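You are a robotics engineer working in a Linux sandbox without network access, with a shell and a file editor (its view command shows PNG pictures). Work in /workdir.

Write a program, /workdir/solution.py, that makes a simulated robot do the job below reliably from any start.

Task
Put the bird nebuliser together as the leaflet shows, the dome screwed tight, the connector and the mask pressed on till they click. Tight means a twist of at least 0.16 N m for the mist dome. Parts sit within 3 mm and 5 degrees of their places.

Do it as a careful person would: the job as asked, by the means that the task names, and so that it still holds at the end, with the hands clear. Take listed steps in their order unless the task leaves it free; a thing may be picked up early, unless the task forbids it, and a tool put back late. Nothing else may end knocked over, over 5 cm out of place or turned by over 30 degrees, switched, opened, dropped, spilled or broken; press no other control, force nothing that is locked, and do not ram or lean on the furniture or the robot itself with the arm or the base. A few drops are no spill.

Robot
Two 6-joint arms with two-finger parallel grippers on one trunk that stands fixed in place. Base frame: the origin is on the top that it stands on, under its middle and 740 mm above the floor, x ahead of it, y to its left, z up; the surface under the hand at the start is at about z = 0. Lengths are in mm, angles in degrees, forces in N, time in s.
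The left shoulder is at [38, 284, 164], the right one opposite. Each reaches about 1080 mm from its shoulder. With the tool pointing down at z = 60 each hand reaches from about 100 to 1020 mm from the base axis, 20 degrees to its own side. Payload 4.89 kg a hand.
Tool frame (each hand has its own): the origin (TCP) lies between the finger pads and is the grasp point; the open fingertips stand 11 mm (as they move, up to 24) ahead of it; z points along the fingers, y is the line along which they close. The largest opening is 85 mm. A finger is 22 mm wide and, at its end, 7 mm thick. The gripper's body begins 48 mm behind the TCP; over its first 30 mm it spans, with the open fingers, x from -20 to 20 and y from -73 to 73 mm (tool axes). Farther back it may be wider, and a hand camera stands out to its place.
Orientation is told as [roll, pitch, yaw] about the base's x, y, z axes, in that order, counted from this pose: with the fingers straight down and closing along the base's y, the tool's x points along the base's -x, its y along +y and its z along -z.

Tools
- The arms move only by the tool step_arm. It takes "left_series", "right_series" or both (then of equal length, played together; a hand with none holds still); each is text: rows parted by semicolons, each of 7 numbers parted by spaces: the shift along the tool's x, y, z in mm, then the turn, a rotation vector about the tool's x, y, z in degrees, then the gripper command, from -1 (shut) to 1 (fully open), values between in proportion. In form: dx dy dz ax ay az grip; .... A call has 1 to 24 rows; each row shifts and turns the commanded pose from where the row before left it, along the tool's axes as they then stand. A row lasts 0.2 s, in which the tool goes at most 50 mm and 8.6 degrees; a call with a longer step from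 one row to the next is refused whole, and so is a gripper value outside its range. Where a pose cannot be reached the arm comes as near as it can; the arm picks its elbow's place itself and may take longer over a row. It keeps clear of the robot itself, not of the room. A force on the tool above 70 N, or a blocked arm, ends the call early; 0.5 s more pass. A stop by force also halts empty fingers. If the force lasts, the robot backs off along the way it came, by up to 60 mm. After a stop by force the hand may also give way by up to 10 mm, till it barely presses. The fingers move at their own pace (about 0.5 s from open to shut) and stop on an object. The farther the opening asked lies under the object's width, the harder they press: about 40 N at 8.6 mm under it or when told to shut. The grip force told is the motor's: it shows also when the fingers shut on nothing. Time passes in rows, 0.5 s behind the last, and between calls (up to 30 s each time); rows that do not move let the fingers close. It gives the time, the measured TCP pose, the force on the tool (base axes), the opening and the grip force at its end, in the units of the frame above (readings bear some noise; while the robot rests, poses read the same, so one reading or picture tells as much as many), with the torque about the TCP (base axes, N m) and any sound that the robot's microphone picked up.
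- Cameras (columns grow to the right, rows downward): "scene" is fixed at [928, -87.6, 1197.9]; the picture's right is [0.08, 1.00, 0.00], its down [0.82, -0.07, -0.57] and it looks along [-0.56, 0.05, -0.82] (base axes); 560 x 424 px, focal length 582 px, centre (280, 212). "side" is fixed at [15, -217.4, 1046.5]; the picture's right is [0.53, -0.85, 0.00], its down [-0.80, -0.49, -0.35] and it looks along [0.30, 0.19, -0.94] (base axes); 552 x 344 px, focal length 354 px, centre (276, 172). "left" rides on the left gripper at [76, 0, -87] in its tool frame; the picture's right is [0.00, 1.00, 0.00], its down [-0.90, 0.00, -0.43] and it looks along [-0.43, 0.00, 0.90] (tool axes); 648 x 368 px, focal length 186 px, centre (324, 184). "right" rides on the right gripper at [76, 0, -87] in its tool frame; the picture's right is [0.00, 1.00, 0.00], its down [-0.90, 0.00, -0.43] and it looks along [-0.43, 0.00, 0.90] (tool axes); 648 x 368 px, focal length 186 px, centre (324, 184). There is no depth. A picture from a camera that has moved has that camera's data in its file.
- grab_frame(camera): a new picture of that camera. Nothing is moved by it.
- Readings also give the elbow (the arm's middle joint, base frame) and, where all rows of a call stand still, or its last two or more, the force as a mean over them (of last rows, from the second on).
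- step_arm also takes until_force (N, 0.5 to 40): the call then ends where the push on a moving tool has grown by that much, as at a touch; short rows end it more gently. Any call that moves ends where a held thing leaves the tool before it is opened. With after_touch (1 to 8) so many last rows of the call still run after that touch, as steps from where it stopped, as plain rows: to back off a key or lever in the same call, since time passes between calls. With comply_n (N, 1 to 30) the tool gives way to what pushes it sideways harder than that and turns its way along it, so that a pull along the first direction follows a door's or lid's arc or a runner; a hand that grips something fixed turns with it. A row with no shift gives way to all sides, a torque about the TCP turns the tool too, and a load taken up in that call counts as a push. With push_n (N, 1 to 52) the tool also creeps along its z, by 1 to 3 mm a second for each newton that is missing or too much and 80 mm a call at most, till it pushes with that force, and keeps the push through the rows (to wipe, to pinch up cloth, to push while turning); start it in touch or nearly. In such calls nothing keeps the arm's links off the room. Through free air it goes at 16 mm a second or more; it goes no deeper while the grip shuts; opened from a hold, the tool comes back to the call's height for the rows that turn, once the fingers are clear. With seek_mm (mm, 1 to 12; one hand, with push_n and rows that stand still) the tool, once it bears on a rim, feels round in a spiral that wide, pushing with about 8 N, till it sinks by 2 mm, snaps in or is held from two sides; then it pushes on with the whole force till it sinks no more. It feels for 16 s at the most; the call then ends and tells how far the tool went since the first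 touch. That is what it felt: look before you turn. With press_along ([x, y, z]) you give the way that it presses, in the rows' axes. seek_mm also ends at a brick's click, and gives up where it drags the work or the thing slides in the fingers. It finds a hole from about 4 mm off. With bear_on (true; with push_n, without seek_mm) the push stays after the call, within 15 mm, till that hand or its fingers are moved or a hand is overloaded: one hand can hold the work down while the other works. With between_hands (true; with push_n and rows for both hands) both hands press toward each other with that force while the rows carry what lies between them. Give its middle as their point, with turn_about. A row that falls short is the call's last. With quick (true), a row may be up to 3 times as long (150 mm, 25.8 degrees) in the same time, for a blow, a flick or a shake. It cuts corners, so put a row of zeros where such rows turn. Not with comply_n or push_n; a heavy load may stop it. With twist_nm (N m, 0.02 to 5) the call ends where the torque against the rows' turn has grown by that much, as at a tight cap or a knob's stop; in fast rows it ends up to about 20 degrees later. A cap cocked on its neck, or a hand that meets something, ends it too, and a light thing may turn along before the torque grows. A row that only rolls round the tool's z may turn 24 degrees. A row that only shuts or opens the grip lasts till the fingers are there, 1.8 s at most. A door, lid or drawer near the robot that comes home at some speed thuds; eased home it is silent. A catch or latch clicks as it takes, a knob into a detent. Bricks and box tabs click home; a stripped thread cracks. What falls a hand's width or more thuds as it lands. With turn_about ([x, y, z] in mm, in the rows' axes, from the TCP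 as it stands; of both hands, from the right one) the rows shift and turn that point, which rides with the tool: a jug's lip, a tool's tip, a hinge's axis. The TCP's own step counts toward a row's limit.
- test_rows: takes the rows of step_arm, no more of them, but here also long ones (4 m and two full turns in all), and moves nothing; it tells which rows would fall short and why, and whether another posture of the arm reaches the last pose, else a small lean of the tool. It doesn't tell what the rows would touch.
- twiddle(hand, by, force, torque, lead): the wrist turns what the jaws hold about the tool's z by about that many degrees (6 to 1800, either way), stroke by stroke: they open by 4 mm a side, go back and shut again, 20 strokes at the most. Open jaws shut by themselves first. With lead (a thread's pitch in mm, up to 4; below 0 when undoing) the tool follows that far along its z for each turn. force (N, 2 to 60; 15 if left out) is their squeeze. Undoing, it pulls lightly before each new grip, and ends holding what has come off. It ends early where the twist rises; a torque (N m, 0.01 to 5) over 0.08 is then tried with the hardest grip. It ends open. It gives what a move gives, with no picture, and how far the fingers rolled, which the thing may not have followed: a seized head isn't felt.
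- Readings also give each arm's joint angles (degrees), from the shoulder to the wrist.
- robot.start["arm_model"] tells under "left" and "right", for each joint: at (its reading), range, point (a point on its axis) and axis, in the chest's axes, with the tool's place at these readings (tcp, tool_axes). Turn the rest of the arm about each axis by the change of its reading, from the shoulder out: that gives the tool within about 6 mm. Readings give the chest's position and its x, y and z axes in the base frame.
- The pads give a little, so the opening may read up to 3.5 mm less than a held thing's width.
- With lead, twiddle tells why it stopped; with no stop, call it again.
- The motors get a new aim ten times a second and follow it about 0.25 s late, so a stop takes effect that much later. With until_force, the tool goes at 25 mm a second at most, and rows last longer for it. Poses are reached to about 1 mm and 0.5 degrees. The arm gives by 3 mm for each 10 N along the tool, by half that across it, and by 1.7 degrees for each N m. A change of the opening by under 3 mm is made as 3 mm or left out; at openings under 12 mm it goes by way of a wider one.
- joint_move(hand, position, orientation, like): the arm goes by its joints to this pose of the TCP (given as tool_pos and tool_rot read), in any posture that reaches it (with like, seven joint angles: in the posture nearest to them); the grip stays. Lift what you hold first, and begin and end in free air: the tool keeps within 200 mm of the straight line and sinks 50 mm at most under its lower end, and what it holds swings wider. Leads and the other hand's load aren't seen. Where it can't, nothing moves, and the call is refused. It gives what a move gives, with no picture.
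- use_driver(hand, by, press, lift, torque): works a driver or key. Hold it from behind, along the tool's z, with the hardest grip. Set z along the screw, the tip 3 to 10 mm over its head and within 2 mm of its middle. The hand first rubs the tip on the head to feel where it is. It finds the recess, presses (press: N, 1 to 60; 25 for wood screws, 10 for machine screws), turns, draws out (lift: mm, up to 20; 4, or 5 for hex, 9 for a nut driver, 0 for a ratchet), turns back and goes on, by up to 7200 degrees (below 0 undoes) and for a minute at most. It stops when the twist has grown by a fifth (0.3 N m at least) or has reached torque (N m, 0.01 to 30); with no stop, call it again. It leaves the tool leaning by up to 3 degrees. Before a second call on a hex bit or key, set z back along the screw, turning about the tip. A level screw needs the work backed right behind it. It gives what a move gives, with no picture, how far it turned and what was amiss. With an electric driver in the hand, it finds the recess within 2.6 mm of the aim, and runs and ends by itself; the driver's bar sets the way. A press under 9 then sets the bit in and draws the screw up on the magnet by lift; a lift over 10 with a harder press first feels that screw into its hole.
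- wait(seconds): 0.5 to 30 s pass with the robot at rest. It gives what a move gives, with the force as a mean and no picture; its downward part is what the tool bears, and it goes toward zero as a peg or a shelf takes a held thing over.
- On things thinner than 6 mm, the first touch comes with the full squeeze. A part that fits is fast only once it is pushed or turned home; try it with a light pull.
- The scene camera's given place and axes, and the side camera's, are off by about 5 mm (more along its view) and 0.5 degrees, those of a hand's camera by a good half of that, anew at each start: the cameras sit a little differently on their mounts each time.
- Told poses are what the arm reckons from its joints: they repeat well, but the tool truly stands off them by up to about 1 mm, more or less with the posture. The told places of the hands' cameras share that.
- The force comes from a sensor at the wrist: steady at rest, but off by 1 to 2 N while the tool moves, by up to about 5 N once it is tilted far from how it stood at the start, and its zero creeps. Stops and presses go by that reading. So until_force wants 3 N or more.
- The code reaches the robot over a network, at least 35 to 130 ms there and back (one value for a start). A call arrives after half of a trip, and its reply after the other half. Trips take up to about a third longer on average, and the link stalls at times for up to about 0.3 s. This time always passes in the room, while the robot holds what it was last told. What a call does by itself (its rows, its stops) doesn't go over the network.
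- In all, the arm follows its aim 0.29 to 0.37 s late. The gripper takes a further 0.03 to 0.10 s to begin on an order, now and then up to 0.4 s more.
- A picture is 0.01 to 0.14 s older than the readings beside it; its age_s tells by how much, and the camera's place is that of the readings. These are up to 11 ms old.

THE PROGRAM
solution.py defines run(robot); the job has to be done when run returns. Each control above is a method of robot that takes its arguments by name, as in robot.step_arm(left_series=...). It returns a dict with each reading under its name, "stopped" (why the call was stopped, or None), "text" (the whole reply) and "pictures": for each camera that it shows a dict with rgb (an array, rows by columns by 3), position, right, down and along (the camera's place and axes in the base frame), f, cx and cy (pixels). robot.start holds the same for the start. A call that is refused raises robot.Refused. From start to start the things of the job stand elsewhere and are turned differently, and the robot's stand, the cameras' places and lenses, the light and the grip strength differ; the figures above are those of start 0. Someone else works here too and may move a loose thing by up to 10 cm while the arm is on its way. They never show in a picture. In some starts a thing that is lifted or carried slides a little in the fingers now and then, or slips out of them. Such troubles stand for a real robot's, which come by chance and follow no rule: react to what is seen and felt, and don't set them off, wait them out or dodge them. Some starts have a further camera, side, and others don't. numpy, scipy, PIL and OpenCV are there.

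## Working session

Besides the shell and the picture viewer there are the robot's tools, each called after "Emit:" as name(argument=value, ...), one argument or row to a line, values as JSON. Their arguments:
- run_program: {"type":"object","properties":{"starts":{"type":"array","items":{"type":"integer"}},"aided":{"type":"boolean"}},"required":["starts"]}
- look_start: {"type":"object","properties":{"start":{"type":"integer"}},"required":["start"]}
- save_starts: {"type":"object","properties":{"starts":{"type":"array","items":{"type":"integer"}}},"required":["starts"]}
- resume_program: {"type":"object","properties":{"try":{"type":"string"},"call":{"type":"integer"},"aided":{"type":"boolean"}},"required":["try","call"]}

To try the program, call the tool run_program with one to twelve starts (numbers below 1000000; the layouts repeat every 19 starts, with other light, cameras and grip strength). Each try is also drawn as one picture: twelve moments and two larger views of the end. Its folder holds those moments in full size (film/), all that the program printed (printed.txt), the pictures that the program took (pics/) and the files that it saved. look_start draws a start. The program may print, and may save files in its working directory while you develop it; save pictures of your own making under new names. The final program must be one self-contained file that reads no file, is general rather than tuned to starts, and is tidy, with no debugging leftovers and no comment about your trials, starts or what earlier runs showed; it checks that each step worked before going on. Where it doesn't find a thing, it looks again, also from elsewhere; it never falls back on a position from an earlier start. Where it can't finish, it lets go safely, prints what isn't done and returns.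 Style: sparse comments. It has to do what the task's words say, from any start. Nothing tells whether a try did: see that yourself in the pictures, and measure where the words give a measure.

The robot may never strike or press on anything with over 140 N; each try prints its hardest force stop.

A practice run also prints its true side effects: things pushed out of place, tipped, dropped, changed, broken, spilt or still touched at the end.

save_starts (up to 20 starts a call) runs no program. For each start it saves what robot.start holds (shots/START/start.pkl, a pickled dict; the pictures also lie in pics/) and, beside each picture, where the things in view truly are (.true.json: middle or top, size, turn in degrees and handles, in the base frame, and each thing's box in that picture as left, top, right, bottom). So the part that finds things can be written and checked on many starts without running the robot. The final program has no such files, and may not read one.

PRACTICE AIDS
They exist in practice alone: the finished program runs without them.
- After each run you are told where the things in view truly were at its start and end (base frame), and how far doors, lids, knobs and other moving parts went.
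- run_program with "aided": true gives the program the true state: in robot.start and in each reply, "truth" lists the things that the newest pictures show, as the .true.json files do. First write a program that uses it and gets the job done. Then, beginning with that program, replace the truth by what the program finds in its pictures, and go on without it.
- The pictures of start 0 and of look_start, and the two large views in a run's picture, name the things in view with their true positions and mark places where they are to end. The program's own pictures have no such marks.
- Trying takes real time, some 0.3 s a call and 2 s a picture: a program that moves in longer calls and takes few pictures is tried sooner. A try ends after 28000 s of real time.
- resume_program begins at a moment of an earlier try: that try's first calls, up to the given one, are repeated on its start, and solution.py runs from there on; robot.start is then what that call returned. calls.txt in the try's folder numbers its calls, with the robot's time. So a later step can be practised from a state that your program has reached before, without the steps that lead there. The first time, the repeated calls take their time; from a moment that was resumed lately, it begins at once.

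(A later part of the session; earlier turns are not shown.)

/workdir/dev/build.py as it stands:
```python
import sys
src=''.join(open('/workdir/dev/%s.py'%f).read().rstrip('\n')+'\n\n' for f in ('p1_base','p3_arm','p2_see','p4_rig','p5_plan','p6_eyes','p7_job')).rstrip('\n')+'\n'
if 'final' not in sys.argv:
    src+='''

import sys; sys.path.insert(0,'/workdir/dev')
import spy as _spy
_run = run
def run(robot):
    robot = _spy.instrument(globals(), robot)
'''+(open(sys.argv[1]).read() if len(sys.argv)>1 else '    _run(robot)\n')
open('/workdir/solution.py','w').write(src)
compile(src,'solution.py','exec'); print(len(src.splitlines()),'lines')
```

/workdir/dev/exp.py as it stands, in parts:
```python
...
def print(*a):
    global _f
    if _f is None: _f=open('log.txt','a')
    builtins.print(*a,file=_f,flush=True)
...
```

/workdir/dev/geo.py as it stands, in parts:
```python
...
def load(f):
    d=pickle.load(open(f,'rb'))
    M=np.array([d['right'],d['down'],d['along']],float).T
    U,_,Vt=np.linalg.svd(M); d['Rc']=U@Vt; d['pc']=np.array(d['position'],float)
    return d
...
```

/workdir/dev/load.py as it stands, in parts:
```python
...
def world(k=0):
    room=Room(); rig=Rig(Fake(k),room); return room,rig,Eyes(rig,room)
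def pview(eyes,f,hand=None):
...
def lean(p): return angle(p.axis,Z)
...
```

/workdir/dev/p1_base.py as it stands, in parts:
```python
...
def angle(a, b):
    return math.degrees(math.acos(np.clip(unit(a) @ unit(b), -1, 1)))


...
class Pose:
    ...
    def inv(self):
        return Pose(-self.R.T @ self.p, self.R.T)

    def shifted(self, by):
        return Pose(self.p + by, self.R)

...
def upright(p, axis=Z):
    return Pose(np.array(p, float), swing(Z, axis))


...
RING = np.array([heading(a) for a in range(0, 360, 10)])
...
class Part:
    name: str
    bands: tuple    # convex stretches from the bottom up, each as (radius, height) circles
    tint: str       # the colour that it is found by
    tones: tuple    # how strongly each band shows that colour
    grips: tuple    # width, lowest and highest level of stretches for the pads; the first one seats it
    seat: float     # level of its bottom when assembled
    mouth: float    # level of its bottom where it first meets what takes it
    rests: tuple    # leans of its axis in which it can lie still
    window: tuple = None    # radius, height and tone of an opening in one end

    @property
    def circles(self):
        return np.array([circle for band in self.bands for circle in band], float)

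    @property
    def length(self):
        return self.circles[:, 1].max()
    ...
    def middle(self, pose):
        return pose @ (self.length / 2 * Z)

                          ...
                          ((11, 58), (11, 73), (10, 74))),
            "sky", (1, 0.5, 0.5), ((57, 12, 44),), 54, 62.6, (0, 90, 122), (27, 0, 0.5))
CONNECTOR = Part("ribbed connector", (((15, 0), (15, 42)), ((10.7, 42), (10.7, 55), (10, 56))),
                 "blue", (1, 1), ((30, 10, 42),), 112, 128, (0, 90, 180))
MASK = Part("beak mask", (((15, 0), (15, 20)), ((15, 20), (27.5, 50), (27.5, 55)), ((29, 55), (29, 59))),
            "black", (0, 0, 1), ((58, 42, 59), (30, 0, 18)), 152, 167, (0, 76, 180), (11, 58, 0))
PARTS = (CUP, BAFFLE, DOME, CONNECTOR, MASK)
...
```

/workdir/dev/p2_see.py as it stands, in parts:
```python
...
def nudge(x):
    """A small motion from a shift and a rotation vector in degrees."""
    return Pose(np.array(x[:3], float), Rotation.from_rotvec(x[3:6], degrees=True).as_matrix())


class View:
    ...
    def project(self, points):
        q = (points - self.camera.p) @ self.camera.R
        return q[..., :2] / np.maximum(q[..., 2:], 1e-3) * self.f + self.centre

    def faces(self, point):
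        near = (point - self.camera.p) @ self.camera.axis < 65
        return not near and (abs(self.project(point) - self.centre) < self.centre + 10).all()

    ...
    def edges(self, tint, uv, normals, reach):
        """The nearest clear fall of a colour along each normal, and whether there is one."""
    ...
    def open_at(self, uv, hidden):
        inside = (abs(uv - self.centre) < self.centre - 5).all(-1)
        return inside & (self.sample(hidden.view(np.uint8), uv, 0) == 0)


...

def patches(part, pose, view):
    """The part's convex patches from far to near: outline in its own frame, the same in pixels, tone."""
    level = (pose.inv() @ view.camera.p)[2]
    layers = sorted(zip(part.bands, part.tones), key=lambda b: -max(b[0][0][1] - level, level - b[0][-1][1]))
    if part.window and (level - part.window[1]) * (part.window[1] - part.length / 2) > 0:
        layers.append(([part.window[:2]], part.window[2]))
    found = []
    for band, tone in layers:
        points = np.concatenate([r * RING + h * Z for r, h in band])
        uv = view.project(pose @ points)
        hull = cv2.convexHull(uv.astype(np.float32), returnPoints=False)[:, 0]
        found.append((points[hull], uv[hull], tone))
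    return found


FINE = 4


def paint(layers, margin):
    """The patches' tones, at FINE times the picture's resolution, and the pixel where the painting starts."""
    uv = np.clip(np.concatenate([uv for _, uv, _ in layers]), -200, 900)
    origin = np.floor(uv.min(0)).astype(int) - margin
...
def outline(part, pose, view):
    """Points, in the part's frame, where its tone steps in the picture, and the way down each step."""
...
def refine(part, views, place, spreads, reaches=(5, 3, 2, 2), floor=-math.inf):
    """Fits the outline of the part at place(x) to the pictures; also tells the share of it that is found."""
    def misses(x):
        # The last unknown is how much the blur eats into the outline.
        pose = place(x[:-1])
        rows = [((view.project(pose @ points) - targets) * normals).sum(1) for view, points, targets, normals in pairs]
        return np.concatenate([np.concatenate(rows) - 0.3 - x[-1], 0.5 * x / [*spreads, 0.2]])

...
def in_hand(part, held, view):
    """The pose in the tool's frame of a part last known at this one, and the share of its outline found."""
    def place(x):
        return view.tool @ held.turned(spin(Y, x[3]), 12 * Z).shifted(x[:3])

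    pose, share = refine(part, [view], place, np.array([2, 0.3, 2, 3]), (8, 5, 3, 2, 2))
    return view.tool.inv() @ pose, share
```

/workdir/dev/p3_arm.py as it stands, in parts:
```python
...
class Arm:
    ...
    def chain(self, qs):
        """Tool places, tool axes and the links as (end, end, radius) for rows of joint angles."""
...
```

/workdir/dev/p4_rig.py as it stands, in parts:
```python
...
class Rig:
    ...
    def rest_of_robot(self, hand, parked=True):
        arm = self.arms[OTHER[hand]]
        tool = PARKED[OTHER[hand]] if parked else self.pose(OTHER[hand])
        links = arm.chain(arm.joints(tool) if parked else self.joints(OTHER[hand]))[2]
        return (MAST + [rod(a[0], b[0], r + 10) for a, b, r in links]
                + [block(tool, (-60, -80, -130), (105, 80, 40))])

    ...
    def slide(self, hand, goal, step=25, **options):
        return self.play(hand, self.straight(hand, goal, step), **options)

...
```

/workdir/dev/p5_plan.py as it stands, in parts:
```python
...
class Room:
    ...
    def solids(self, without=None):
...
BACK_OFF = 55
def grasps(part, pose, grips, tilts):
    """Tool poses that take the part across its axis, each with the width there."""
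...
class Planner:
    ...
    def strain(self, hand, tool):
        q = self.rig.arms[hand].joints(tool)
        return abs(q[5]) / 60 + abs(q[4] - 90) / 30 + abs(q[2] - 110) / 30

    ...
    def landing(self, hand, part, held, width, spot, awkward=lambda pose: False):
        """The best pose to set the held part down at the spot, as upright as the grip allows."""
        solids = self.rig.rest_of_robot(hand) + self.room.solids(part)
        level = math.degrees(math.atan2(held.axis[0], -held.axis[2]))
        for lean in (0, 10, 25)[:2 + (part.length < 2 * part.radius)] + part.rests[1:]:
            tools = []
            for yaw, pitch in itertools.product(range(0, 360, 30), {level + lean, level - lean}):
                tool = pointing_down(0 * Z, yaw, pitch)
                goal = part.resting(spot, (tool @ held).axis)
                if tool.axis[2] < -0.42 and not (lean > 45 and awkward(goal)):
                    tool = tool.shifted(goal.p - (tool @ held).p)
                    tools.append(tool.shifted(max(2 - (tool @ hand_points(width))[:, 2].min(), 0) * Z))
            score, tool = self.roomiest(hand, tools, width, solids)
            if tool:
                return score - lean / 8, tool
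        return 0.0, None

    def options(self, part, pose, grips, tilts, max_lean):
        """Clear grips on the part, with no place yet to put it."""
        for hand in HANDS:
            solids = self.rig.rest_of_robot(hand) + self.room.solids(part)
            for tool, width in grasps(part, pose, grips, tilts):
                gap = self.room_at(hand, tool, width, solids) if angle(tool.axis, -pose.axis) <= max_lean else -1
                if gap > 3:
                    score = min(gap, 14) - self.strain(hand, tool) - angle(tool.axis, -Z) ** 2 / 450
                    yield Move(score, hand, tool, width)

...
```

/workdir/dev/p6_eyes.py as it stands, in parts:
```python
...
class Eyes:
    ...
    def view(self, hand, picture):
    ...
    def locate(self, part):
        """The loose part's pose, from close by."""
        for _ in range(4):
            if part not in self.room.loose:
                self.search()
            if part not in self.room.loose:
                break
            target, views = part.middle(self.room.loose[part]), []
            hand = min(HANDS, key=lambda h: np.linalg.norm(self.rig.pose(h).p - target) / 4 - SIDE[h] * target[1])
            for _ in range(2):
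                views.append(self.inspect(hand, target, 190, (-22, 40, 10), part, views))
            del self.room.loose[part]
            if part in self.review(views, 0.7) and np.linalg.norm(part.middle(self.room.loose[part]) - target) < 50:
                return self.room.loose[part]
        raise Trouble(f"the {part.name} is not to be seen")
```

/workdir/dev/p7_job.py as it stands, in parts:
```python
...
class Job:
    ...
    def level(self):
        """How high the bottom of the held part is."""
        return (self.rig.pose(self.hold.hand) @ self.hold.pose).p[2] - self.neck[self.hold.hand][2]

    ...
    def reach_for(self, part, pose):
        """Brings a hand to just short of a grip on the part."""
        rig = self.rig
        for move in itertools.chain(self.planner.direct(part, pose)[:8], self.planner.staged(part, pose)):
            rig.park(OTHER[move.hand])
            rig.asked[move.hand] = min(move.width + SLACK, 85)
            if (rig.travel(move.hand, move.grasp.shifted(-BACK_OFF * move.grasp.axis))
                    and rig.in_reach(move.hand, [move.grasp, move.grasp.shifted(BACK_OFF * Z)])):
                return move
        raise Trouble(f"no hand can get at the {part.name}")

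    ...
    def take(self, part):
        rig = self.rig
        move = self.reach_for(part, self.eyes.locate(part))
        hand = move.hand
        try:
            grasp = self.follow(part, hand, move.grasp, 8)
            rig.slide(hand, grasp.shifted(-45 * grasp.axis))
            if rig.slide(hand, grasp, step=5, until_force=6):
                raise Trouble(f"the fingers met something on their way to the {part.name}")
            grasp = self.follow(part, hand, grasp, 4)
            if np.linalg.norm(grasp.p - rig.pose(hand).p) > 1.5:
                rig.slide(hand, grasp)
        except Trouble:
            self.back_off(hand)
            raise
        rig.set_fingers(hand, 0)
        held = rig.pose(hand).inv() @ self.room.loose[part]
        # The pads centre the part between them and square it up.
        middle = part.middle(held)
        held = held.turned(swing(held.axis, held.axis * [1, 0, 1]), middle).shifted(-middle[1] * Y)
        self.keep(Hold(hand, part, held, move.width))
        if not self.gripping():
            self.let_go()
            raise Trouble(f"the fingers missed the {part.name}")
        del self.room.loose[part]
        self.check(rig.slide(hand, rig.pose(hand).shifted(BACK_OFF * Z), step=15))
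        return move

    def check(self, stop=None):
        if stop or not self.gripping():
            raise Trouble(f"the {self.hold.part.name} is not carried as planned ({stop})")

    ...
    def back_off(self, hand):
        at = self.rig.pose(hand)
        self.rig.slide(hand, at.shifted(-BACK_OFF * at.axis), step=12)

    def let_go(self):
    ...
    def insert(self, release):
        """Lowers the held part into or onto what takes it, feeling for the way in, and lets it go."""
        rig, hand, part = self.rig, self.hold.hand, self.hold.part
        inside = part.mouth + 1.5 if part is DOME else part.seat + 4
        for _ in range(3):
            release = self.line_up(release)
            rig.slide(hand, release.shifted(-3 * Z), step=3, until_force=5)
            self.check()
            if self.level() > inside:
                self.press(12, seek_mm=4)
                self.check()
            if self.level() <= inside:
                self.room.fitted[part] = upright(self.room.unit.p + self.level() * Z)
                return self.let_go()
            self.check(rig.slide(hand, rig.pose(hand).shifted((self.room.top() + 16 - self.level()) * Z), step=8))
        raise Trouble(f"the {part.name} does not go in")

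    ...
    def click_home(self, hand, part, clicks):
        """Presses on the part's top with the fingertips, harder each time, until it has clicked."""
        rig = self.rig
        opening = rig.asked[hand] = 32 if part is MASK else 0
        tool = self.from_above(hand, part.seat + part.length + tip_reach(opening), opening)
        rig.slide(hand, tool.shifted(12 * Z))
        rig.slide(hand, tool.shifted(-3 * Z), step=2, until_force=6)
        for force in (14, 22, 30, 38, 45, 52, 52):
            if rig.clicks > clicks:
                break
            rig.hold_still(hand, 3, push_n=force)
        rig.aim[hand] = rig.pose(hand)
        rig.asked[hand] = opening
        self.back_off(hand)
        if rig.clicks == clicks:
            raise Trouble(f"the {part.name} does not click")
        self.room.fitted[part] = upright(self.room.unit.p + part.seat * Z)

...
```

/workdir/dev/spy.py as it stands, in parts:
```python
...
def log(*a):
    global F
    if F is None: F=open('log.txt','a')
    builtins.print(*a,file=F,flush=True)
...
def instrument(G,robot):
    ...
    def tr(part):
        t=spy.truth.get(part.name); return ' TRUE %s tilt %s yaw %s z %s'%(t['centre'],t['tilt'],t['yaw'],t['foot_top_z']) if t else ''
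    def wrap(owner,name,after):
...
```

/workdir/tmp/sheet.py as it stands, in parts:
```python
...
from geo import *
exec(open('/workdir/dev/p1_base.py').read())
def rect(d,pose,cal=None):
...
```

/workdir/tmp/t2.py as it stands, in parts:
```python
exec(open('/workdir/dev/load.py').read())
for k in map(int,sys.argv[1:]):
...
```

View /workdir/tmp/a.png

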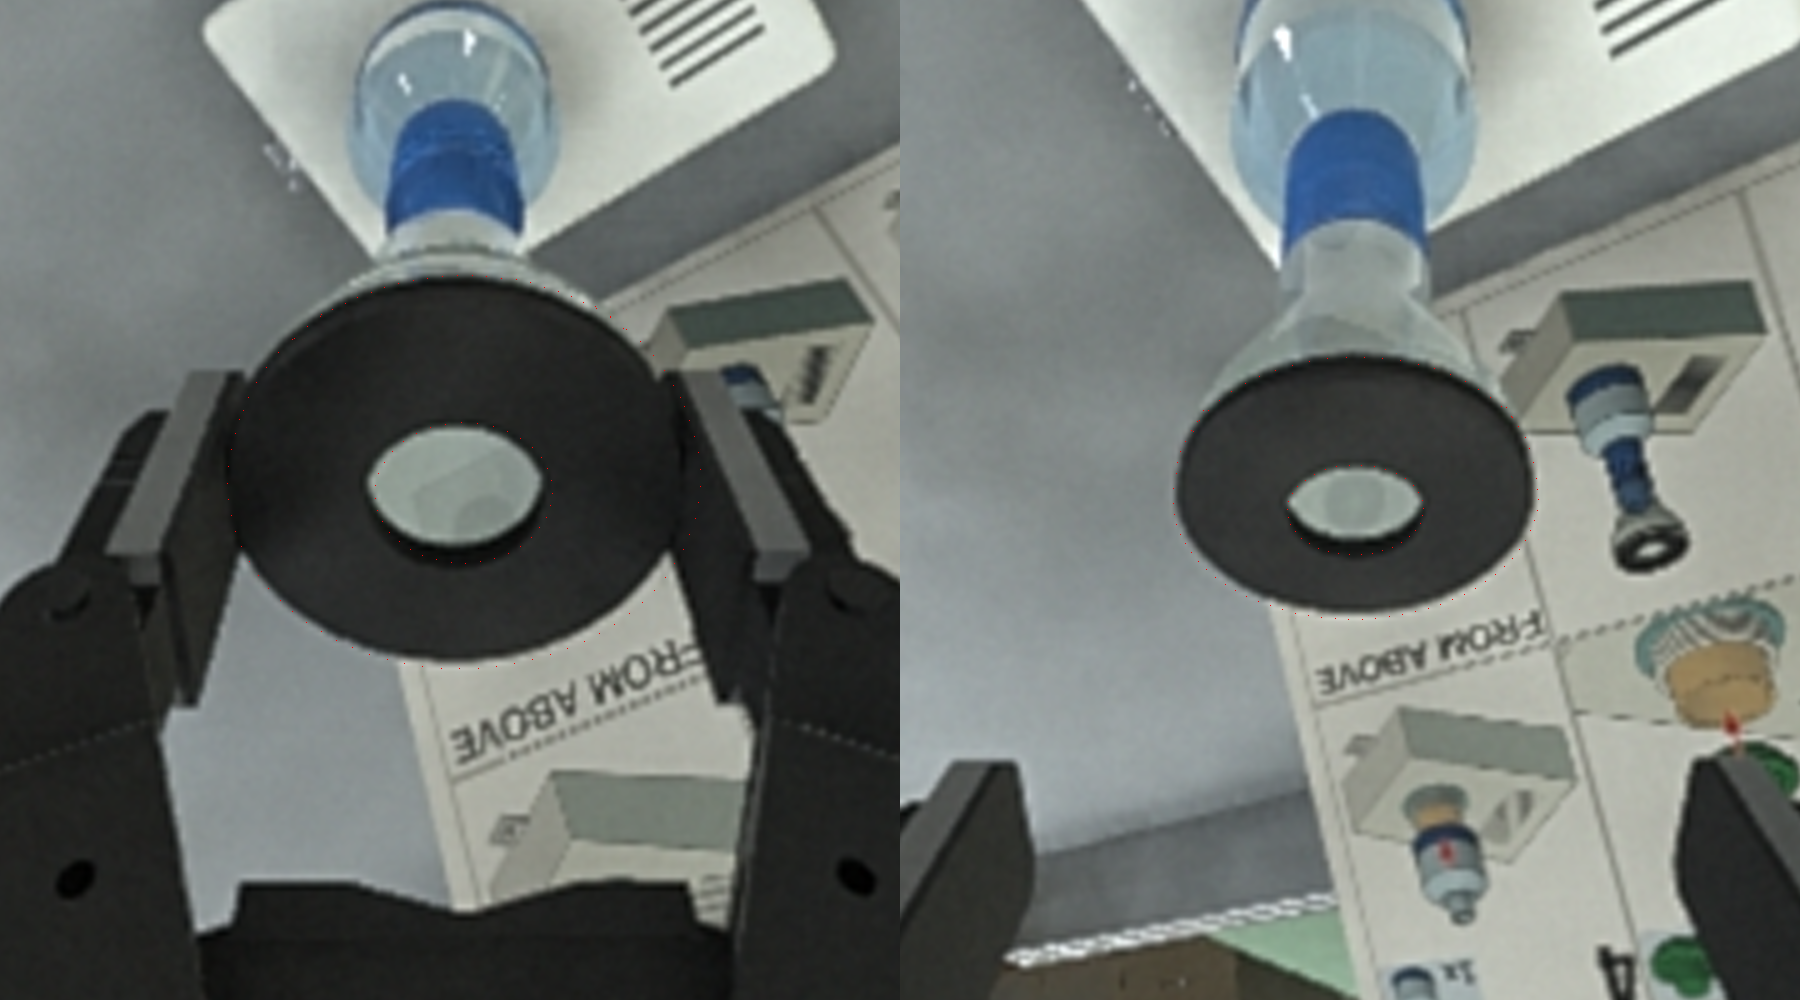

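```bash
cd /workdir/dev; python3 - <<'E'
s=open('p2_see.py').read()
old=s[s.index("def patches("):s.index("FINE = 4")]
new='''def patches(part, pose, view):
    """The part's convex patches from far to near: outline in its own frame, the same in pixels, tone."""
    eye = pose.inv() @ view.camera.p
    bands = sorted(zip(part.bands, part.tones), key=lambda b: -max(b[0][0][1] - eye[2], eye[2] - b[0][-1][1]))
    layers = [(np.concatenate([r * RING + h * Z for r, h in band]), tone) for band, tone in bands]
    if part.window:
        radius, outer, inner, tone = part.window
        rims = np.concatenate([radius * RING + h * Z for h in (outer, inner)])
        through = eye + (rims - eye) * (outer + inner - rims[:, 2:] - eye[2]) / (rims[:, 2:] - eye[2] + 1e-9)
        rims = rims[np.hypot(through[:, 0], through[:, 1]) < radius + 0.01]
        if (eye[2] - outer) * (outer - part.length / 2) > 0 and len(rims) > 2:
            layers.append((rims, tone))
    found = []
    for points, tone in layers:
        uv = view.project(pose @ points)
        hull = cv2.convexHull(uv.astype(np.float32), returnPoints=False)[:, 0]
        found.append((points[hull], uv[hull], tone))
    return found


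'''
s=s.replace(old,new)
open('p2_see.py','w').write(s)
s=open('p1_base.py').read()
s=s.replace("(11, 58, 0))","(11, 59, 55, 0))").replace("(0, 90, 122), (27, 0, 0.5))","(0, 90, 122), (27, 0, 0, 0.5))").replace("# radius, height and tone of an opening in one end","# an opening in one end: its radius, outer and inner level, and tone")
open('p1_base.py','w').write(s)
E
cat > /workdir/tmp/t.py <<'E'
exec(open('/workdir/dev/load.py').read())
room,rig,eyes=world(1)
groups=[]
for run in ('019','020','021'):
  G={}
  for f in sorted(glob.glob('/workdir/runs/%s_start1/v0[0-5]*.pkl'%run)):
    v=pview(eyes,f); t=v.truth.get('beak mask')
    if v.neck is None or not t: continue
    pose=upright([*t['centre'][:2],t['foot_top_z'][0]+v.neck[2]])
    d=np.linalg.norm(v.camera.p-MASK.middle(pose))
    if d<260 and v.faces(MASK.middle(pose)) and abs(v.project(MASK.middle(pose))[0]-324)<150: G.setdefault((v.hand,*t['centre']),(pose,[]))[1].append(v); print(f,v.hand,t['centre'],round(d))
  groups+=list(G.values())
def mk(g): return replace(MASK,bands=MASK.bands[:2]+(((g[0],g[1]),(g[0],g[2])),),window=(g[3],g[2],g[1],0))
g=np.array([29,55,59,11,0.]); xs=np.zeros((len(groups),3))
for it,reach in enumerate((4,3,2,2,2)):
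    pairs=[]; part=mk(g)
    for k,(pose,vs) in enumerate(groups):
        for v in vs:
            P=pose.shifted(xs[k]); pts,ns=outline(part,P,v); uv=v.project(P@pts); tg,ok=v.edges('black',uv,ns,reach); ok&=v.open_at(uv,v.fingers)
            pts=pts[ok]; r=np.hypot(*pts.T[:2]); pairs.append((k,v,pts/ r[:,None]*[1,1,0],r<20,(pts[:,2]-g[1])/(g[2]-g[1]),tg[ok],ns[ok]))
    def res(x):
        g=x[:5]; xs=x[5:].reshape(-1,3); out=[]
        for k,v,way,inner,h,tg,ns in pairs:
            pts=way*np.where(inner,g[3],g[0])[:,None]+(g[1]+h*(g[2]-g[1]))[:,None]*Z
            out.append(((v.project(groups[k][0].shifted(xs[k])@pts)-tg)*ns).sum(1)-g[4])
        return np.concatenate(out+[(xs/[1,1,0.3]).ravel(),[(g[2]-59)*3]])
    f=least_squares(res,np.r_[g,xs.ravel()],loss='cauchy',f_scale=.25*reach); g=f.x[:5]; xs=f.x[5:].reshape(-1,3)
    print(g,np.median(abs(f.fun)))
print(xs)
E
python3 /workdir/tmp/t.py
```

```text
/workdir/runs/019_start1/v028.pkl left [263.0, -156.0, 30.0] 247
/workdir/runs/019_start1/v038.pkl left [263.0, -156.0, 30.0] 247
/workdir/runs/019_start1/v048.pkl left [263.0, -156.0, 30.0] 247
/workdir/runs/019_start1/v058.pkl left [263.0, -156.0, 30.0] 247
/workdir/runs/020_start1/v023.pkl right [263.0, -156.0, 30.0] 194
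/workdir/runs/020_start1/v024.pkl right [263.0, -156.0, 30.0] 142
/workdir/runs/020_start1/v025.pkl right [263.0, -156.0, 30.0] 179
/workdir/runs/021_start1/v028.pkl right [263.0, -156.0, 30.0] 195
/workdir/runs/021_start1/v029.pkl right [263.0, -156.0, 30.0] 142
/workdir/runs/021_start1/v030.pkl left [263.0, -156.0, 30.0] 230
/workdir/runs/021_start1/v031.pkl left [263.0, -156.0, 30.0] 196
/workdir/runs/021_start1/v036.pkl right [263.0, -156.0, 30.0] 240
/workdir/runs/021_start1/v037.pkl right [263.0, -156.0, 30.0] 190
/workdir/runs/021_start1/v046.pkl right [263.0, -156.0, 30.0] 191
/workdir/runs/021_start1/v047.pkl right [263.0, -156.0, 30.0] 194
/workdir/runs/021_start1/v048.pkl left [263.0, -156.0, 30.0] 190
/workdir/runs/021_start1/v049.pkl left [263.0, -156.0, 30.0] 142
/workdir/runs/021_start1/v050.pkl left [328.0, 59.0, 213.0] 142
/workdir/runs/021_start1/v051.pkl left [327.0, 61.0, 217.0] 142
/workdir/runs/021_start1/v052.pkl left [328.0, 60.0, 181.0] 171
[28.65 54.3  57.83 10.86 -0.03] 0.1986615176617791
[28.64 54.44 57.64 10.93 -0.16] 0.18169196882060745
[28.67 54.35 57.74 10.92 -0.08] 0.17472455675555332
[28.67 54.34 57.75 10.92 -0.07] 0.17519039490632096
[28.67 54.34 57.74 10.92 -0.07] 0.17576910022329847
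[[ 0.    0.    0.  ]
 [-0.8   0.22 -0.27]
 [-0.83 -0.13 -0.14]
 [-0.72 -0.5   0.08]
 [-0.59 -0.7   0.14]
 [-1.04 -0.02  0.04]
 [-0.24 -0.37 -0.06]]
```

```bash
cd /workdir/dev; python3 - <<'E'
s=open('p1_base.py').read()
s=s.replace("(11, 59, 55, 0))","(10.9, 57.8, 54.3, 0))").replace("((15, 20), (27.5, 50), (27.5, 55)), ((29, 55), (29, 59))","((15, 20), (27.5, 50), (27.5, 54.3)), ((28.8, 54.3), (28.8, 57.8))").replace("((58, 42, 59), (30, 0, 18))","((57.5, 42, 58), (30, 0, 18))")
open('p1_base.py','w').write(s)
s=open('p2_see.py').read()
s=s.replace("np.concatenate(rows) - 0.3 - x[-1], 0.5 * x / [*spreads, 0.2]","np.concatenate(rows) - 0.2 - x[-1], 0.5 * x / [*spreads, 0.2]")
open('p2_see.py','w').write(s)
s=open('p7_job.py').read()
s=s.replace("""        self.rig.slide(hand, at.shifted(-BACK_OFF * at.axis), step=12)
""","""        for _ in range(2):
            if not self.rig.slide(hand, at.shifted(-BACK_OFF * at.axis), step=12):
                break
""")
s=s.replace("""            rig.slide(hand, release.shifted(-3 * Z), step=3, until_force=5)
            self.check()
""","""            for force in (5, 8):
                if self.level() > inside:
                    rig.slide(hand, release.shifted(-3 * Z), step=3, until_force=force)
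                    self.check()
""")
s=s.replace("""        for move in itertools.chain(self.planner.direct""","""        for move in itertools.chain(self.planner.direct""")
s=s.replace("        rig.asked[hand] = opening\n        self.back_off(hand)","        self.back_off(hand)")
open('p7_job.py','w').write(s)
s=open('p5_plan.py').read()
s=s.replace("""            solids = self.rig.rest_of_robot(hand) + self.room.solids(part)
            for tool, width in grasps(part, pose, grips, tilts):""","""            solids = self.rig.rest_of_robot(hand) + self.room.solids(part)
            nearby = np.linalg.norm(self.rig.pose(hand).p - pose.p) < 250
            for tool, width in grasps(part, pose, grips, tilts):""")
s=s.replace("score = min(gap, 14) - self.strain(hand, tool)","score = min(gap, 14) + 2 * nearby - self.strain(hand, tool)")
open('p5_plan.py','w').write(s)
E
cat > /workdir/tmp/t.py <<'E'
exec(open('/workdir/dev/load.py').read())
room,rig,eyes=world(1)
for n,part in ((52,MASK),):
    v=pview(eyes,'/workdir/runs/021_start1/v%03d.pkl'%n)
    seat=upright(v.neck+part.seat*Z)
    pose, share = refine(part, [v], lambda x: seat @ nudge([*x, 0]), np.array([0.5, 0.5, 4, 2, 2]),floor=part.mouth-1)
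    print(pose.p-seat.p,lean(pose),share)
for n in (50,):
    v=pview(eyes,'/workdir/runs/021_start1/v%03d.pkl'%n)
    pose,share=in_hand(*v.hold,v); print(pose.p-v.hold[1].p,angle(pose.axis,v.hold[1].axis),share)
E
python3 /workdir/tmp/t.py; python3 build.py
cat > /workdir/dev/brief.sh <<'E'
#!/bin/bash
# brief.sh RUNPREFIX [pattern]
for d in $(ls -d /workdir/runs/$1* | sort -V); do echo "== $d"; grep -E "${2:->>>|sits|in_hand|reach_for|NO WAY|test_rows|heard|REFUSED|twid}" $d/log.txt | cut -c1-${3:-200}; done
E
chmod +x /workdir/dev/brief.sh
```

```text
[ 0.88 -0.09 -0.38] 0.5780811128043243 1.0
[ 0.24 -1.11 -0.29] 0.3026043745415523 1.0
1418 lines
```

Emit:
run_program(
  starts=[0,2,3,4,5,6],
  aided=true,
)

```text
start 0: the program ran to its end; ended at 471 s after 297 calls; force stops 0; side effects: none; picture: runs/022_start0/film.png
truly, at the start (base frame, mm): medicine cup middle [428.0, 89.0, 16.0], turned 155.0 degrees; mist baffle middle [244.0, -172.0, 13.0], turned 22.0 degrees; mist dome middle [127.0, -14.0, 29.0], turned 129.0 degrees; ribbed connector middle [307.0, 281.0, 15.0], turned 25.0 degrees; beak mask middle [410.0, -330.0, 30.0], turned -117.0 degrees; leaflet middle [582.0, -63.0, 133.0], turned -91.0 degrees
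truly, at the end (base frame, mm): medicine cup middle [328.0, -40.0, 66.0], turned 112.0 degrees; mist baffle middle [329.0, -40.0, 88.0], turned 34.0 degrees; mist dome middle [328.0, -40.0, 91.0], turned -132.0 degrees; ribbed connector middle [328.0, -40.0, 140.0], turned 134.0 degrees; beak mask middle [329.0, -40.0, 181.0], turned -73.0 degrees
The medicine cup is in place.
The mist baffle is in place.
The mist dome is in place.
The ribbed connector is in place.
The beak mask is in place.

start 2: the program ran to its end; ended at 304 s after 236 calls; force stops 0; side effects: none; picture: runs/022_start2/film.png
truly, at the start (base frame, mm): medicine cup middle [381.0, 181.0, 16.0], turned -77.0 degrees; mist baffle middle [357.0, -265.0, 13.0], turned 141.0 degrees; mist dome middle [289.0, -146.0, 29.0], turned -132.0 degrees; ribbed connector middle [408.0, 338.0, 15.0], turned -108.0 degrees; beak mask middle [411.0, -114.0, 30.0], turned 99.0 degrees; leaflet middle [573.0, -124.0, 133.0], turned -90.0 degrees
truly, at the end (base frame, mm): medicine cup middle [328.0, -40.0, 66.0], turned -108.0 degrees; mist baffle middle [328.0, -40.0, 88.0], turned -177.0 degrees; mist dome middle [259.0, -223.0, 29.0], turned -120.0 degrees; ribbed connector middle [408.0, 338.0, 15.0], turned -108.0 degrees; beak mask middle [411.0, -114.0, 30.0], turned 99.0 degrees
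The medicine cup is in place.
The mist baffle is in place.
Trying again: the mist dome is not where it was.
Trying again: the mist dome is not where it was.
Trying again: the mist dome is not where it was.
Trying again: the mist dome is not where it was.
Stopped: the mist dome could not be fitted.
Not done: mist dome, ribbed connector, beak mask

start 3: the program ran to its end; ended at 475 s after 296 calls; force stops 0; side effects: none; picture: runs/022_start3/film.png
truly, at the start (base frame, mm): medicine cup middle [338.0, 280.0, 16.0], turned 89.0 degrees; mist baffle middle [294.0, -146.0, 13.0], turned 107.0 degrees; mist dome middle [136.0, -177.0, 29.0], turned 0.0 degrees; ribbed connector middle [261.0, 308.0, 15.0], turned -6.0 degrees; beak mask middle [147.0, -263.0, 30.0], turned 76.0 degrees; leaflet middle [507.0, -44.0, 133.0], turned -76.0 degrees
truly, at the end (base frame, mm): medicine cup middle [278.0, 60.0, 66.0], turned 56.0 degrees; mist baffle middle [279.0, 60.0, 88.0], turned 136.0 degrees; mist dome middle [278.0, 60.0, 91.0], turned -131.0 degrees; ribbed connector middle [278.0, 60.0, 140.0], turned 140.0 degrees; beak mask middle [278.0, 60.0, 181.0], turned 48.0 degrees
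The medicine cup is in place.
The mist baffle is in place.
The mist dome is in place.
The ribbed connector is in place.
The beak mask is in place.

start 4: the program ran to its end; ended at 380 s after 237 calls; force stops 0; side effects: none; picture: runs/022_start4/film.png
truly, at the start (base frame, mm): medicine cup middle [310.0, 183.0, 16.0], turned -20.0 degrees; mist baffle middle [392.0, -67.0, 13.0], turned -26.0 degrees; mist dome middle [352.0, -227.0, 29.0], turned 54.0 degrees; ribbed connector middle [235.0, -1.0, 15.0], turned 52.0 degrees; beak mask middle [180.0, -109.0, 30.0], turned 59.0 degrees; leaflet middle [608.0, -49.0, 133.0], turned -70.0 degrees
truly, at the end (base frame, mm): medicine cup middle [328.0, 10.0, 66.0], turned -10.0 degrees; mist baffle middle [328.0, 11.0, 88.0], turned -11.0 degrees; mist dome middle [328.0, 10.0, 91.0], turned -159.0 degrees; ribbed connector middle [235.0, -1.0, 15.0], turned 52.0 degrees; beak mask middle [180.0, -109.0, 30.0], turned 59.0 degrees
The medicine cup is in place.
Trying again: the mist baffle is not where it was.
The mist baffle is in place.
The mist dome is in place.
Trying again: no hand can get at the ribbed connector.
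Trying again: no hand can get at the ribbed connector.
Trying again: no hand can get at the ribbed connector.
Trying again: no hand can get at the ribbed connector.
Trying again: no hand can get at the ribbed connector.
Stopped: the ribbed connector could not be fitted.
Not done: ribbed connector, beak mask

start 5: the program ran to its end; ended at 471 s after 276 calls; force stops 0; side effects: none; picture: runs/022_start5/film.png
truly, at the start (base frame, mm): medicine cup middle [397.0, 253.0, 16.0], turned 137.0 degrees; mist baffle middle [250.0, -187.0, 13.0], turned 76.0 degrees; mist dome middle [426.0, -227.0, 29.0], turned -179.0 degrees; ribbed connector middle [298.0, 266.0, 15.0], turned -132.0 degrees; beak mask middle [300.0, -23.0, 30.0], turned 98.0 degrees; leaflet middle [610.0, 123.0, 133.0], turned -97.0 degrees; leaflet middle [948.0, 60.0, 133.0], turned 90.0 degrees
truly, at the end (base frame, mm): medicine cup middle [328.0, 60.0, 66.0], turned 96.0 degrees; mist baffle middle [328.0, 60.0, 88.0], turned 89.0 degrees; mist dome middle [328.0, 60.0, 91.0], turned 41.0 degrees; ribbed connector middle [328.0, 60.0, 140.0], turned -40.0 degrees; beak mask middle [328.0, 60.0, 181.0], turned -20.0 degrees
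The medicine cup is in place.
The mist baffle is in place.
The mist dome is in place.
The ribbed connector is in place.
The beak mask is in place.

start 6: the program ran to its end; ended at 374 s after 254 calls; force stops 0; side effects: none; picture: runs/022_start6/film.png
truly, at the start (base frame, mm): medicine cup middle [187.0, 284.0, 16.0], turned 142.0 degrees; mist baffle middle [341.0, -192.0, 13.0], turned -72.0 degrees; mist dome middle [337.0, -311.0, 29.0], turned 178.0 degrees; ribbed connector middle [114.0, 133.0, 15.0], turned -38.0 degrees; beak mask middle [175.0, -196.0, 30.0], turned 36.0 degrees; leaflet middle [520.0, 18.0, 133.0], turned -89.0 degrees; leaflet middle [848.0, 10.0, 133.0], turned 90.0 degrees
truly, at the end (base frame, mm): medicine cup middle [229.0, 10.0, 66.0], turned 130.0 degrees; mist baffle middle [229.0, 10.0, 88.0], turned -42.0 degrees; mist dome middle [377.0, -321.0, 29.0], turned -150.0 degrees; ribbed connector middle [114.0, 133.0, 15.0], turned -38.0 degrees; beak mask middle [175.0, -196.0, 30.0], turned 36.0 degrees
The medicine cup is in place.
The mist baffle is in place.
Trying again: the mist dome is not where it was.
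Trying again: the mist dome is not where it was.
Trying again: the mist dome is not where it was.
Trying again: the mist dome is not where it was.
Stopped: the mist dome could not be fitted.
Not done: mist dome, ribbed connector, beak mask
```

```bash
cd /workdir; dev/brief.sh 022_start2 '>>>|follow|reach_for|identify t dome|in_hand|NO WAY' 220 | tail -32; dev/brief.sh 022_start6 '>>>|follow|reach_for|identify t dome|in_hand|NO WAY' 220 | tail -28
```

```text
    in_hand baffle moved [-0.58 -0.09  0.73] turn -1.7 share 0.97 -> [327.41 -39.87 110.42] lean 1.5 dir -129 TRUE [327.0, -40.0, 111.0] tilt 1 yaw -177.0 z [98.0, 124.0] (0.0s)
>>> The mist baffle is in place. [170s]
    identify t dome 0.85 [ 288.16 -145.53   29.  ] lean 90.0 dir -133 TRUE [289.0, -146.0, 29.0] tilt 90 yaw -132.0 z [0.0, 57.0] (1.0s)
    reach_for right seats False w 57 score 0.3 grasp [ 293.74 -139.5    38.01] [ 0.06  0.06 -1.  ] release [ 267.11 -224.11   38.01] [ 0.08 -0.04 -1.  ] (5.1s)
    follow t dome 0.88 shift [ 0.15 -0.54  0.  ] [ 288.31 -146.07   29.  ] lean 90.0 dir -133 TRUE [289.0, -146.0, 29.0] tilt 90 yaw -132.0 z [0.0, 57.0]
    follow t dome 0.78 shift [-0.06 -0.4   0.  ] [ 288.25 -146.47   29.  ] lean 90.0 dir -132 TRUE [289.0, -146.0, 29.0] tilt 90 yaw -132.0 z [0.0, 57.0]
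    identify t dome 0.84 [ 258.81 -222.03   29.  ] lean 90.0 dir 150 TRUE [259.0, -223.0, 29.0] tilt 90 yaw -120.0 z [-3.0, 60.0] (1.3s)
    reach_for right seats True w 57 score 5.9 grasp [ 261.66 -223.66   35.39] [ 0.61 -0.35 -0.71] release [333.48 -36.64  88.15] [-0.61 -0.35 -0.71] (5.4s)
    follow t dome 0.87 shift [-0.16 -0.02  0.  ] [ 258.64 -222.05   29.  ] lean 90.0 dir 150 TRUE [259.0, -223.0, 29.0] tilt 90 yaw -120.0 z [-3.0, 60.0]
    follow t dome 0.58 shift [-4.38  2.13  0.  ] [ 254.27 -219.91   29.  ] lean 90.0 dir 153 TRUE [259.0, -223.0, 29.0] tilt 90 yaw -120.0 z [-3.0, 60.0]
    identify t dome 0.19 [ 287.84 -241.83   28.41] lean 122.0 dir 153 TRUE [259.0, -223.0, 29.0] tilt 90 yaw -120.0 z [-3.0, 60.0] (0.4s)
>>> Trying again: the mist dome is not where it was. [228s]
    identify t dome 0.84 [ 259.07 -222.33   29.  ] lean 90.0 dir 151 TRUE [259.0, -223.0, 29.0] tilt 90 yaw -120.0 z [-3.0, 60.0] (1.8s)
    reach_for right seats True w 57 score 5.9 grasp [ 261.93 -223.94   35.39] [ 0.62 -0.35 -0.71] release [333.48 -36.64  88.15] [-0.61 -0.35 -0.71] (7.4s)
    follow t dome 0.84 shift [-0.51  0.18  0.  ] [ 258.55 -222.15   29.  ] lean 90.0 dir 150 TRUE [259.0, -223.0, 29.0] tilt 90 yaw -120.0 z [-3.0, 60.0]
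    follow t dome 0.42 shift [-11.73   5.81   0.  ] [ 246.82 -216.33   29.  ] lean 90.0 dir 149 TRUE [259.0, -223.0, 29.0] tilt 90 yaw -120.0 z [-3.0, 60.0]
    identify t dome 0.19 [ 275.08 -245.94   28.41] lean 122.0 dir 174 TRUE [259.0, -223.0, 29.0] tilt 90 yaw -120.0 z [-3.0, 60.0] (0.4s)
>>> Trying again: the mist dome is not where it was. [254s]
    identify t dome 0.82 [ 258.72 -222.23   29.  ] lean 90.0 dir 151 TRUE [259.0, -223.0, 29.0] tilt 90 yaw -120.0 z [-3.0, 60.0] (1.6s)
    reach_for right seats True w 57 score 5.9 grasp [ 261.58 -223.84   35.39] [ 0.62 -0.34 -0.71] release [333.48 -36.64  88.15] [-0.61 -0.35 -0.71] (7.3s)
    follow t dome 0.86 shift [ 0.24 -0.22  0.  ] [ 258.96 -222.46   29.  ] lean 90.0 dir 150 TRUE [259.0, -223.0, 29.0] tilt 90 yaw -120.0 z [-3.0, 60.0]
    follow t dome 0.73 shift [-4.75  2.56  0.  ] [ 254.21 -219.9    29.  ] lean 90.0 dir 151 TRUE [259.0, -223.0, 29.0] tilt 90 yaw -120.0 z [-3.0, 60.0]
    identify t dome 0.35 [ 700.08 -502.1    29.  ] lean 90.0 dir 170 TRUE [259.0, -223.0, 29.0] tilt 90 yaw -120.0 z [-3.0, 60.0] (0.6s)
>>> Trying again: the mist dome is not where it was. [279s]
    identify t dome 0.83 [ 258.88 -222.19   29.  ] lean 90.0 dir 150 TRUE [259.0, -223.0, 29.0] tilt 90 yaw -120.0 z [-3.0, 60.0] (1.7s)
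    reach_for right seats True w 57 score 5.9 grasp [ 261.73 -223.81   35.39] [ 0.61 -0.35 -0.71] release [333.48 -36.64  88.15] [-0.61 -0.35 -0.71] (6.9s)
    follow t dome 0.86 shift [-0.3  -0.19  0.  ] [ 258.58 -222.37   29.  ] lean 90.0 dir 150 TRUE [259.0, -223.0, 29.0] tilt 90 yaw -120.0 z [-3.0, 60.0]
    follow t dome 0.52 shift [-1.96 -0.34  0.  ] [ 256.61 -222.72   29.  ] lean 90.0 dir 159 TRUE [259.0, -223.0, 29.0] tilt 90 yaw -120.0 z [-3.0, 60.0]
    identify t dome 0.27 [ 271.68 -231.58   28.41] lean 122.0 dir 147 TRUE [259.0, -223.0, 29.0] tilt 90 yaw -120.0 z [-3.0, 60.0] (0.5s)
>>> Trying again: the mist dome is not where it was. [303s]
>>> Stopped: the mist dome could not be fitted. [303s]
>>> Not done: mist dome, ribbed connector, beak mask [303s]
    follow t dome 0.86 shift [-0.03  0.43  0.  ] [ 337.54 -310.39   29.  ] lean 90.0 dir 179 TRUE [337.0, -311.0, 29.0] tilt 90 yaw 178.0 z [0.0, 57.0]
    follow t dome 0.80 shift [-0.46 -0.28  0.  ] [ 337.08 -310.67   29.  ] lean 90.0 dir 179 TRUE [337.0, -311.0, 29.0] tilt 90 yaw 178.0 z [0.0, 57.0]
    identify t dome 0.88 [ 377.35 -321.34   29.  ] lean 90.0 dir 120 TRUE [377.0, -321.0, 29.0] tilt 90 yaw -150.0 z [-3.0, 60.0] (1.0s)
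    reach_for left seats True w 57 score 7.9 grasp [ 378.77 -323.79   34.81] [ 0.38 -0.66 -0.64] release [232.4    5.02  88.55] [-0.37  0.53 -0.77] (13.1s)
    follow t dome 0.84 shift [ 2.81 -4.44  0.  ] [ 380.16 -325.78   29.  ] lean 90.0 dir 120 TRUE [377.0, -321.0, 29.0] tilt 90 yaw -150.0 z [-3.0, 60.0]
    follow t dome 0.67 shift [-2.46  3.96  0.  ] [ 377.7  -321.82   29.  ] lean 90.0 dir 116 TRUE [377.0, -321.0, 29.0] tilt 90 yaw -150.0 z [-3.0, 60.0]
    identify t dome 0.00 None TRUE [377.0, -321.0, 29.0] tilt 90 yaw -150.0 z [-3.0, 60.0] (0.0s)
>>> Trying again: the mist dome is not where it was. [226s]
    identify t dome 0.89 [ 377.21 -321.21   29.  ] lean 90.0 dir 120 TRUE [377.0, -321.0, 29.0] tilt 90 yaw -150.0 z [-3.0, 60.0] (1.0s)
    reach_for left seats True w 57 score 8.0 grasp [ 378.63 -323.65   34.81] [ 0.39 -0.66 -0.64] release [232.8    5.33  88.55] [-0.41  0.49 -0.77] (13.7s)
    follow t dome 0.83 shift [ 3.12 -4.58  0.  ] [ 380.33 -325.79   29.  ] lean 90.0 dir 120 TRUE [377.0, -321.0, 29.0] tilt 90 yaw -150.0 z [-3.0, 60.0]
    follow t dome 0.40 shift [ 0. -0.  0.] [ 380.33 -325.79   29.  ] lean 90.0 dir 120 TRUE [377.0, -321.0, 29.0] tilt 90 yaw -150.0 z [-3.0, 60.0]
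    identify t dome 0.00 None TRUE [377.0, -321.0, 29.0] tilt 90 yaw -150.0 z [-3.0, 60.0] (0.0s)
>>> Trying again: the mist dome is not where it was. [263s]
    identify t dome 0.89 [ 377.17 -321.3    29.  ] lean 90.0 dir 120 TRUE [377.0, -321.0, 29.0] tilt 90 yaw -150.0 z [-3.0, 60.0] (0.9s)
    reach_for left seats True w 57 score 8.0 grasp [ 378.6  -323.74   34.81] [ 0.39 -0.66 -0.64] release [232.8    5.33  88.55] [-0.41  0.49 -0.77] (14.4s)
    follow t dome 0.82 shift [ 3.01 -4.86  0.  ] [ 380.17 -326.16   29.  ] lean 90.0 dir 120 TRUE [377.0, -321.0, 29.0] tilt 90 yaw -150.0 z [-3.0, 60.0]
    follow t dome 0.68 shift [-2.48  4.34  0.  ] [ 377.7  -321.82   29.  ] lean 90.0 dir 113 TRUE [377.0, -321.0, 29.0] tilt 90 yaw -150.0 z [-3.0, 60.0]
    identify t dome 0.00 None TRUE [377.0, -321.0, 29.0] tilt 90 yaw -150.0 z [-3.0, 60.0] (0.0s)
>>> Trying again: the mist dome is not where it was. [300s]
    identify t dome 0.88 [ 377.23 -321.37   29.  ] lean 90.0 dir 120 TRUE [377.0, -321.0, 29.0] tilt 90 yaw -150.0 z [-3.0, 60.0] (1.0s)
    reach_for left seats True w 57 score 8.0 grasp [ 378.66 -323.82   34.81] [ 0.39 -0.66 -0.64] release [232.8    5.33  88.55] [-0.41  0.49 -0.77] (14.6s)
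    follow t dome 0.84 shift [ 3.   -4.24  0.  ] [ 380.23 -325.61   29.  ] lean 90.0 dir 120 TRUE [377.0, -321.0, 29.0] tilt 90 yaw -150.0 z [-3.0, 60.0]
    follow t dome 0.67 shift [-2.57  3.83  0.  ] [ 377.66 -321.79   29.  ] lean 90.0 dir 114 TRUE [377.0, -321.0, 29.0] tilt 90 yaw -150.0 z [-3.0, 60.0]
    identify t dome 0.00 None TRUE [377.0, -321.0, 29.0] tilt 90 yaw -150.0 z [-3.0, 60.0] (0.0s)
>>> Trying again: the mist dome is not where it was. [339s]
>>> Stopped: the mist dome could not be fitted. [339s]
>>> Not done: mist dome, ribbed connector, beak mask [339s]
```

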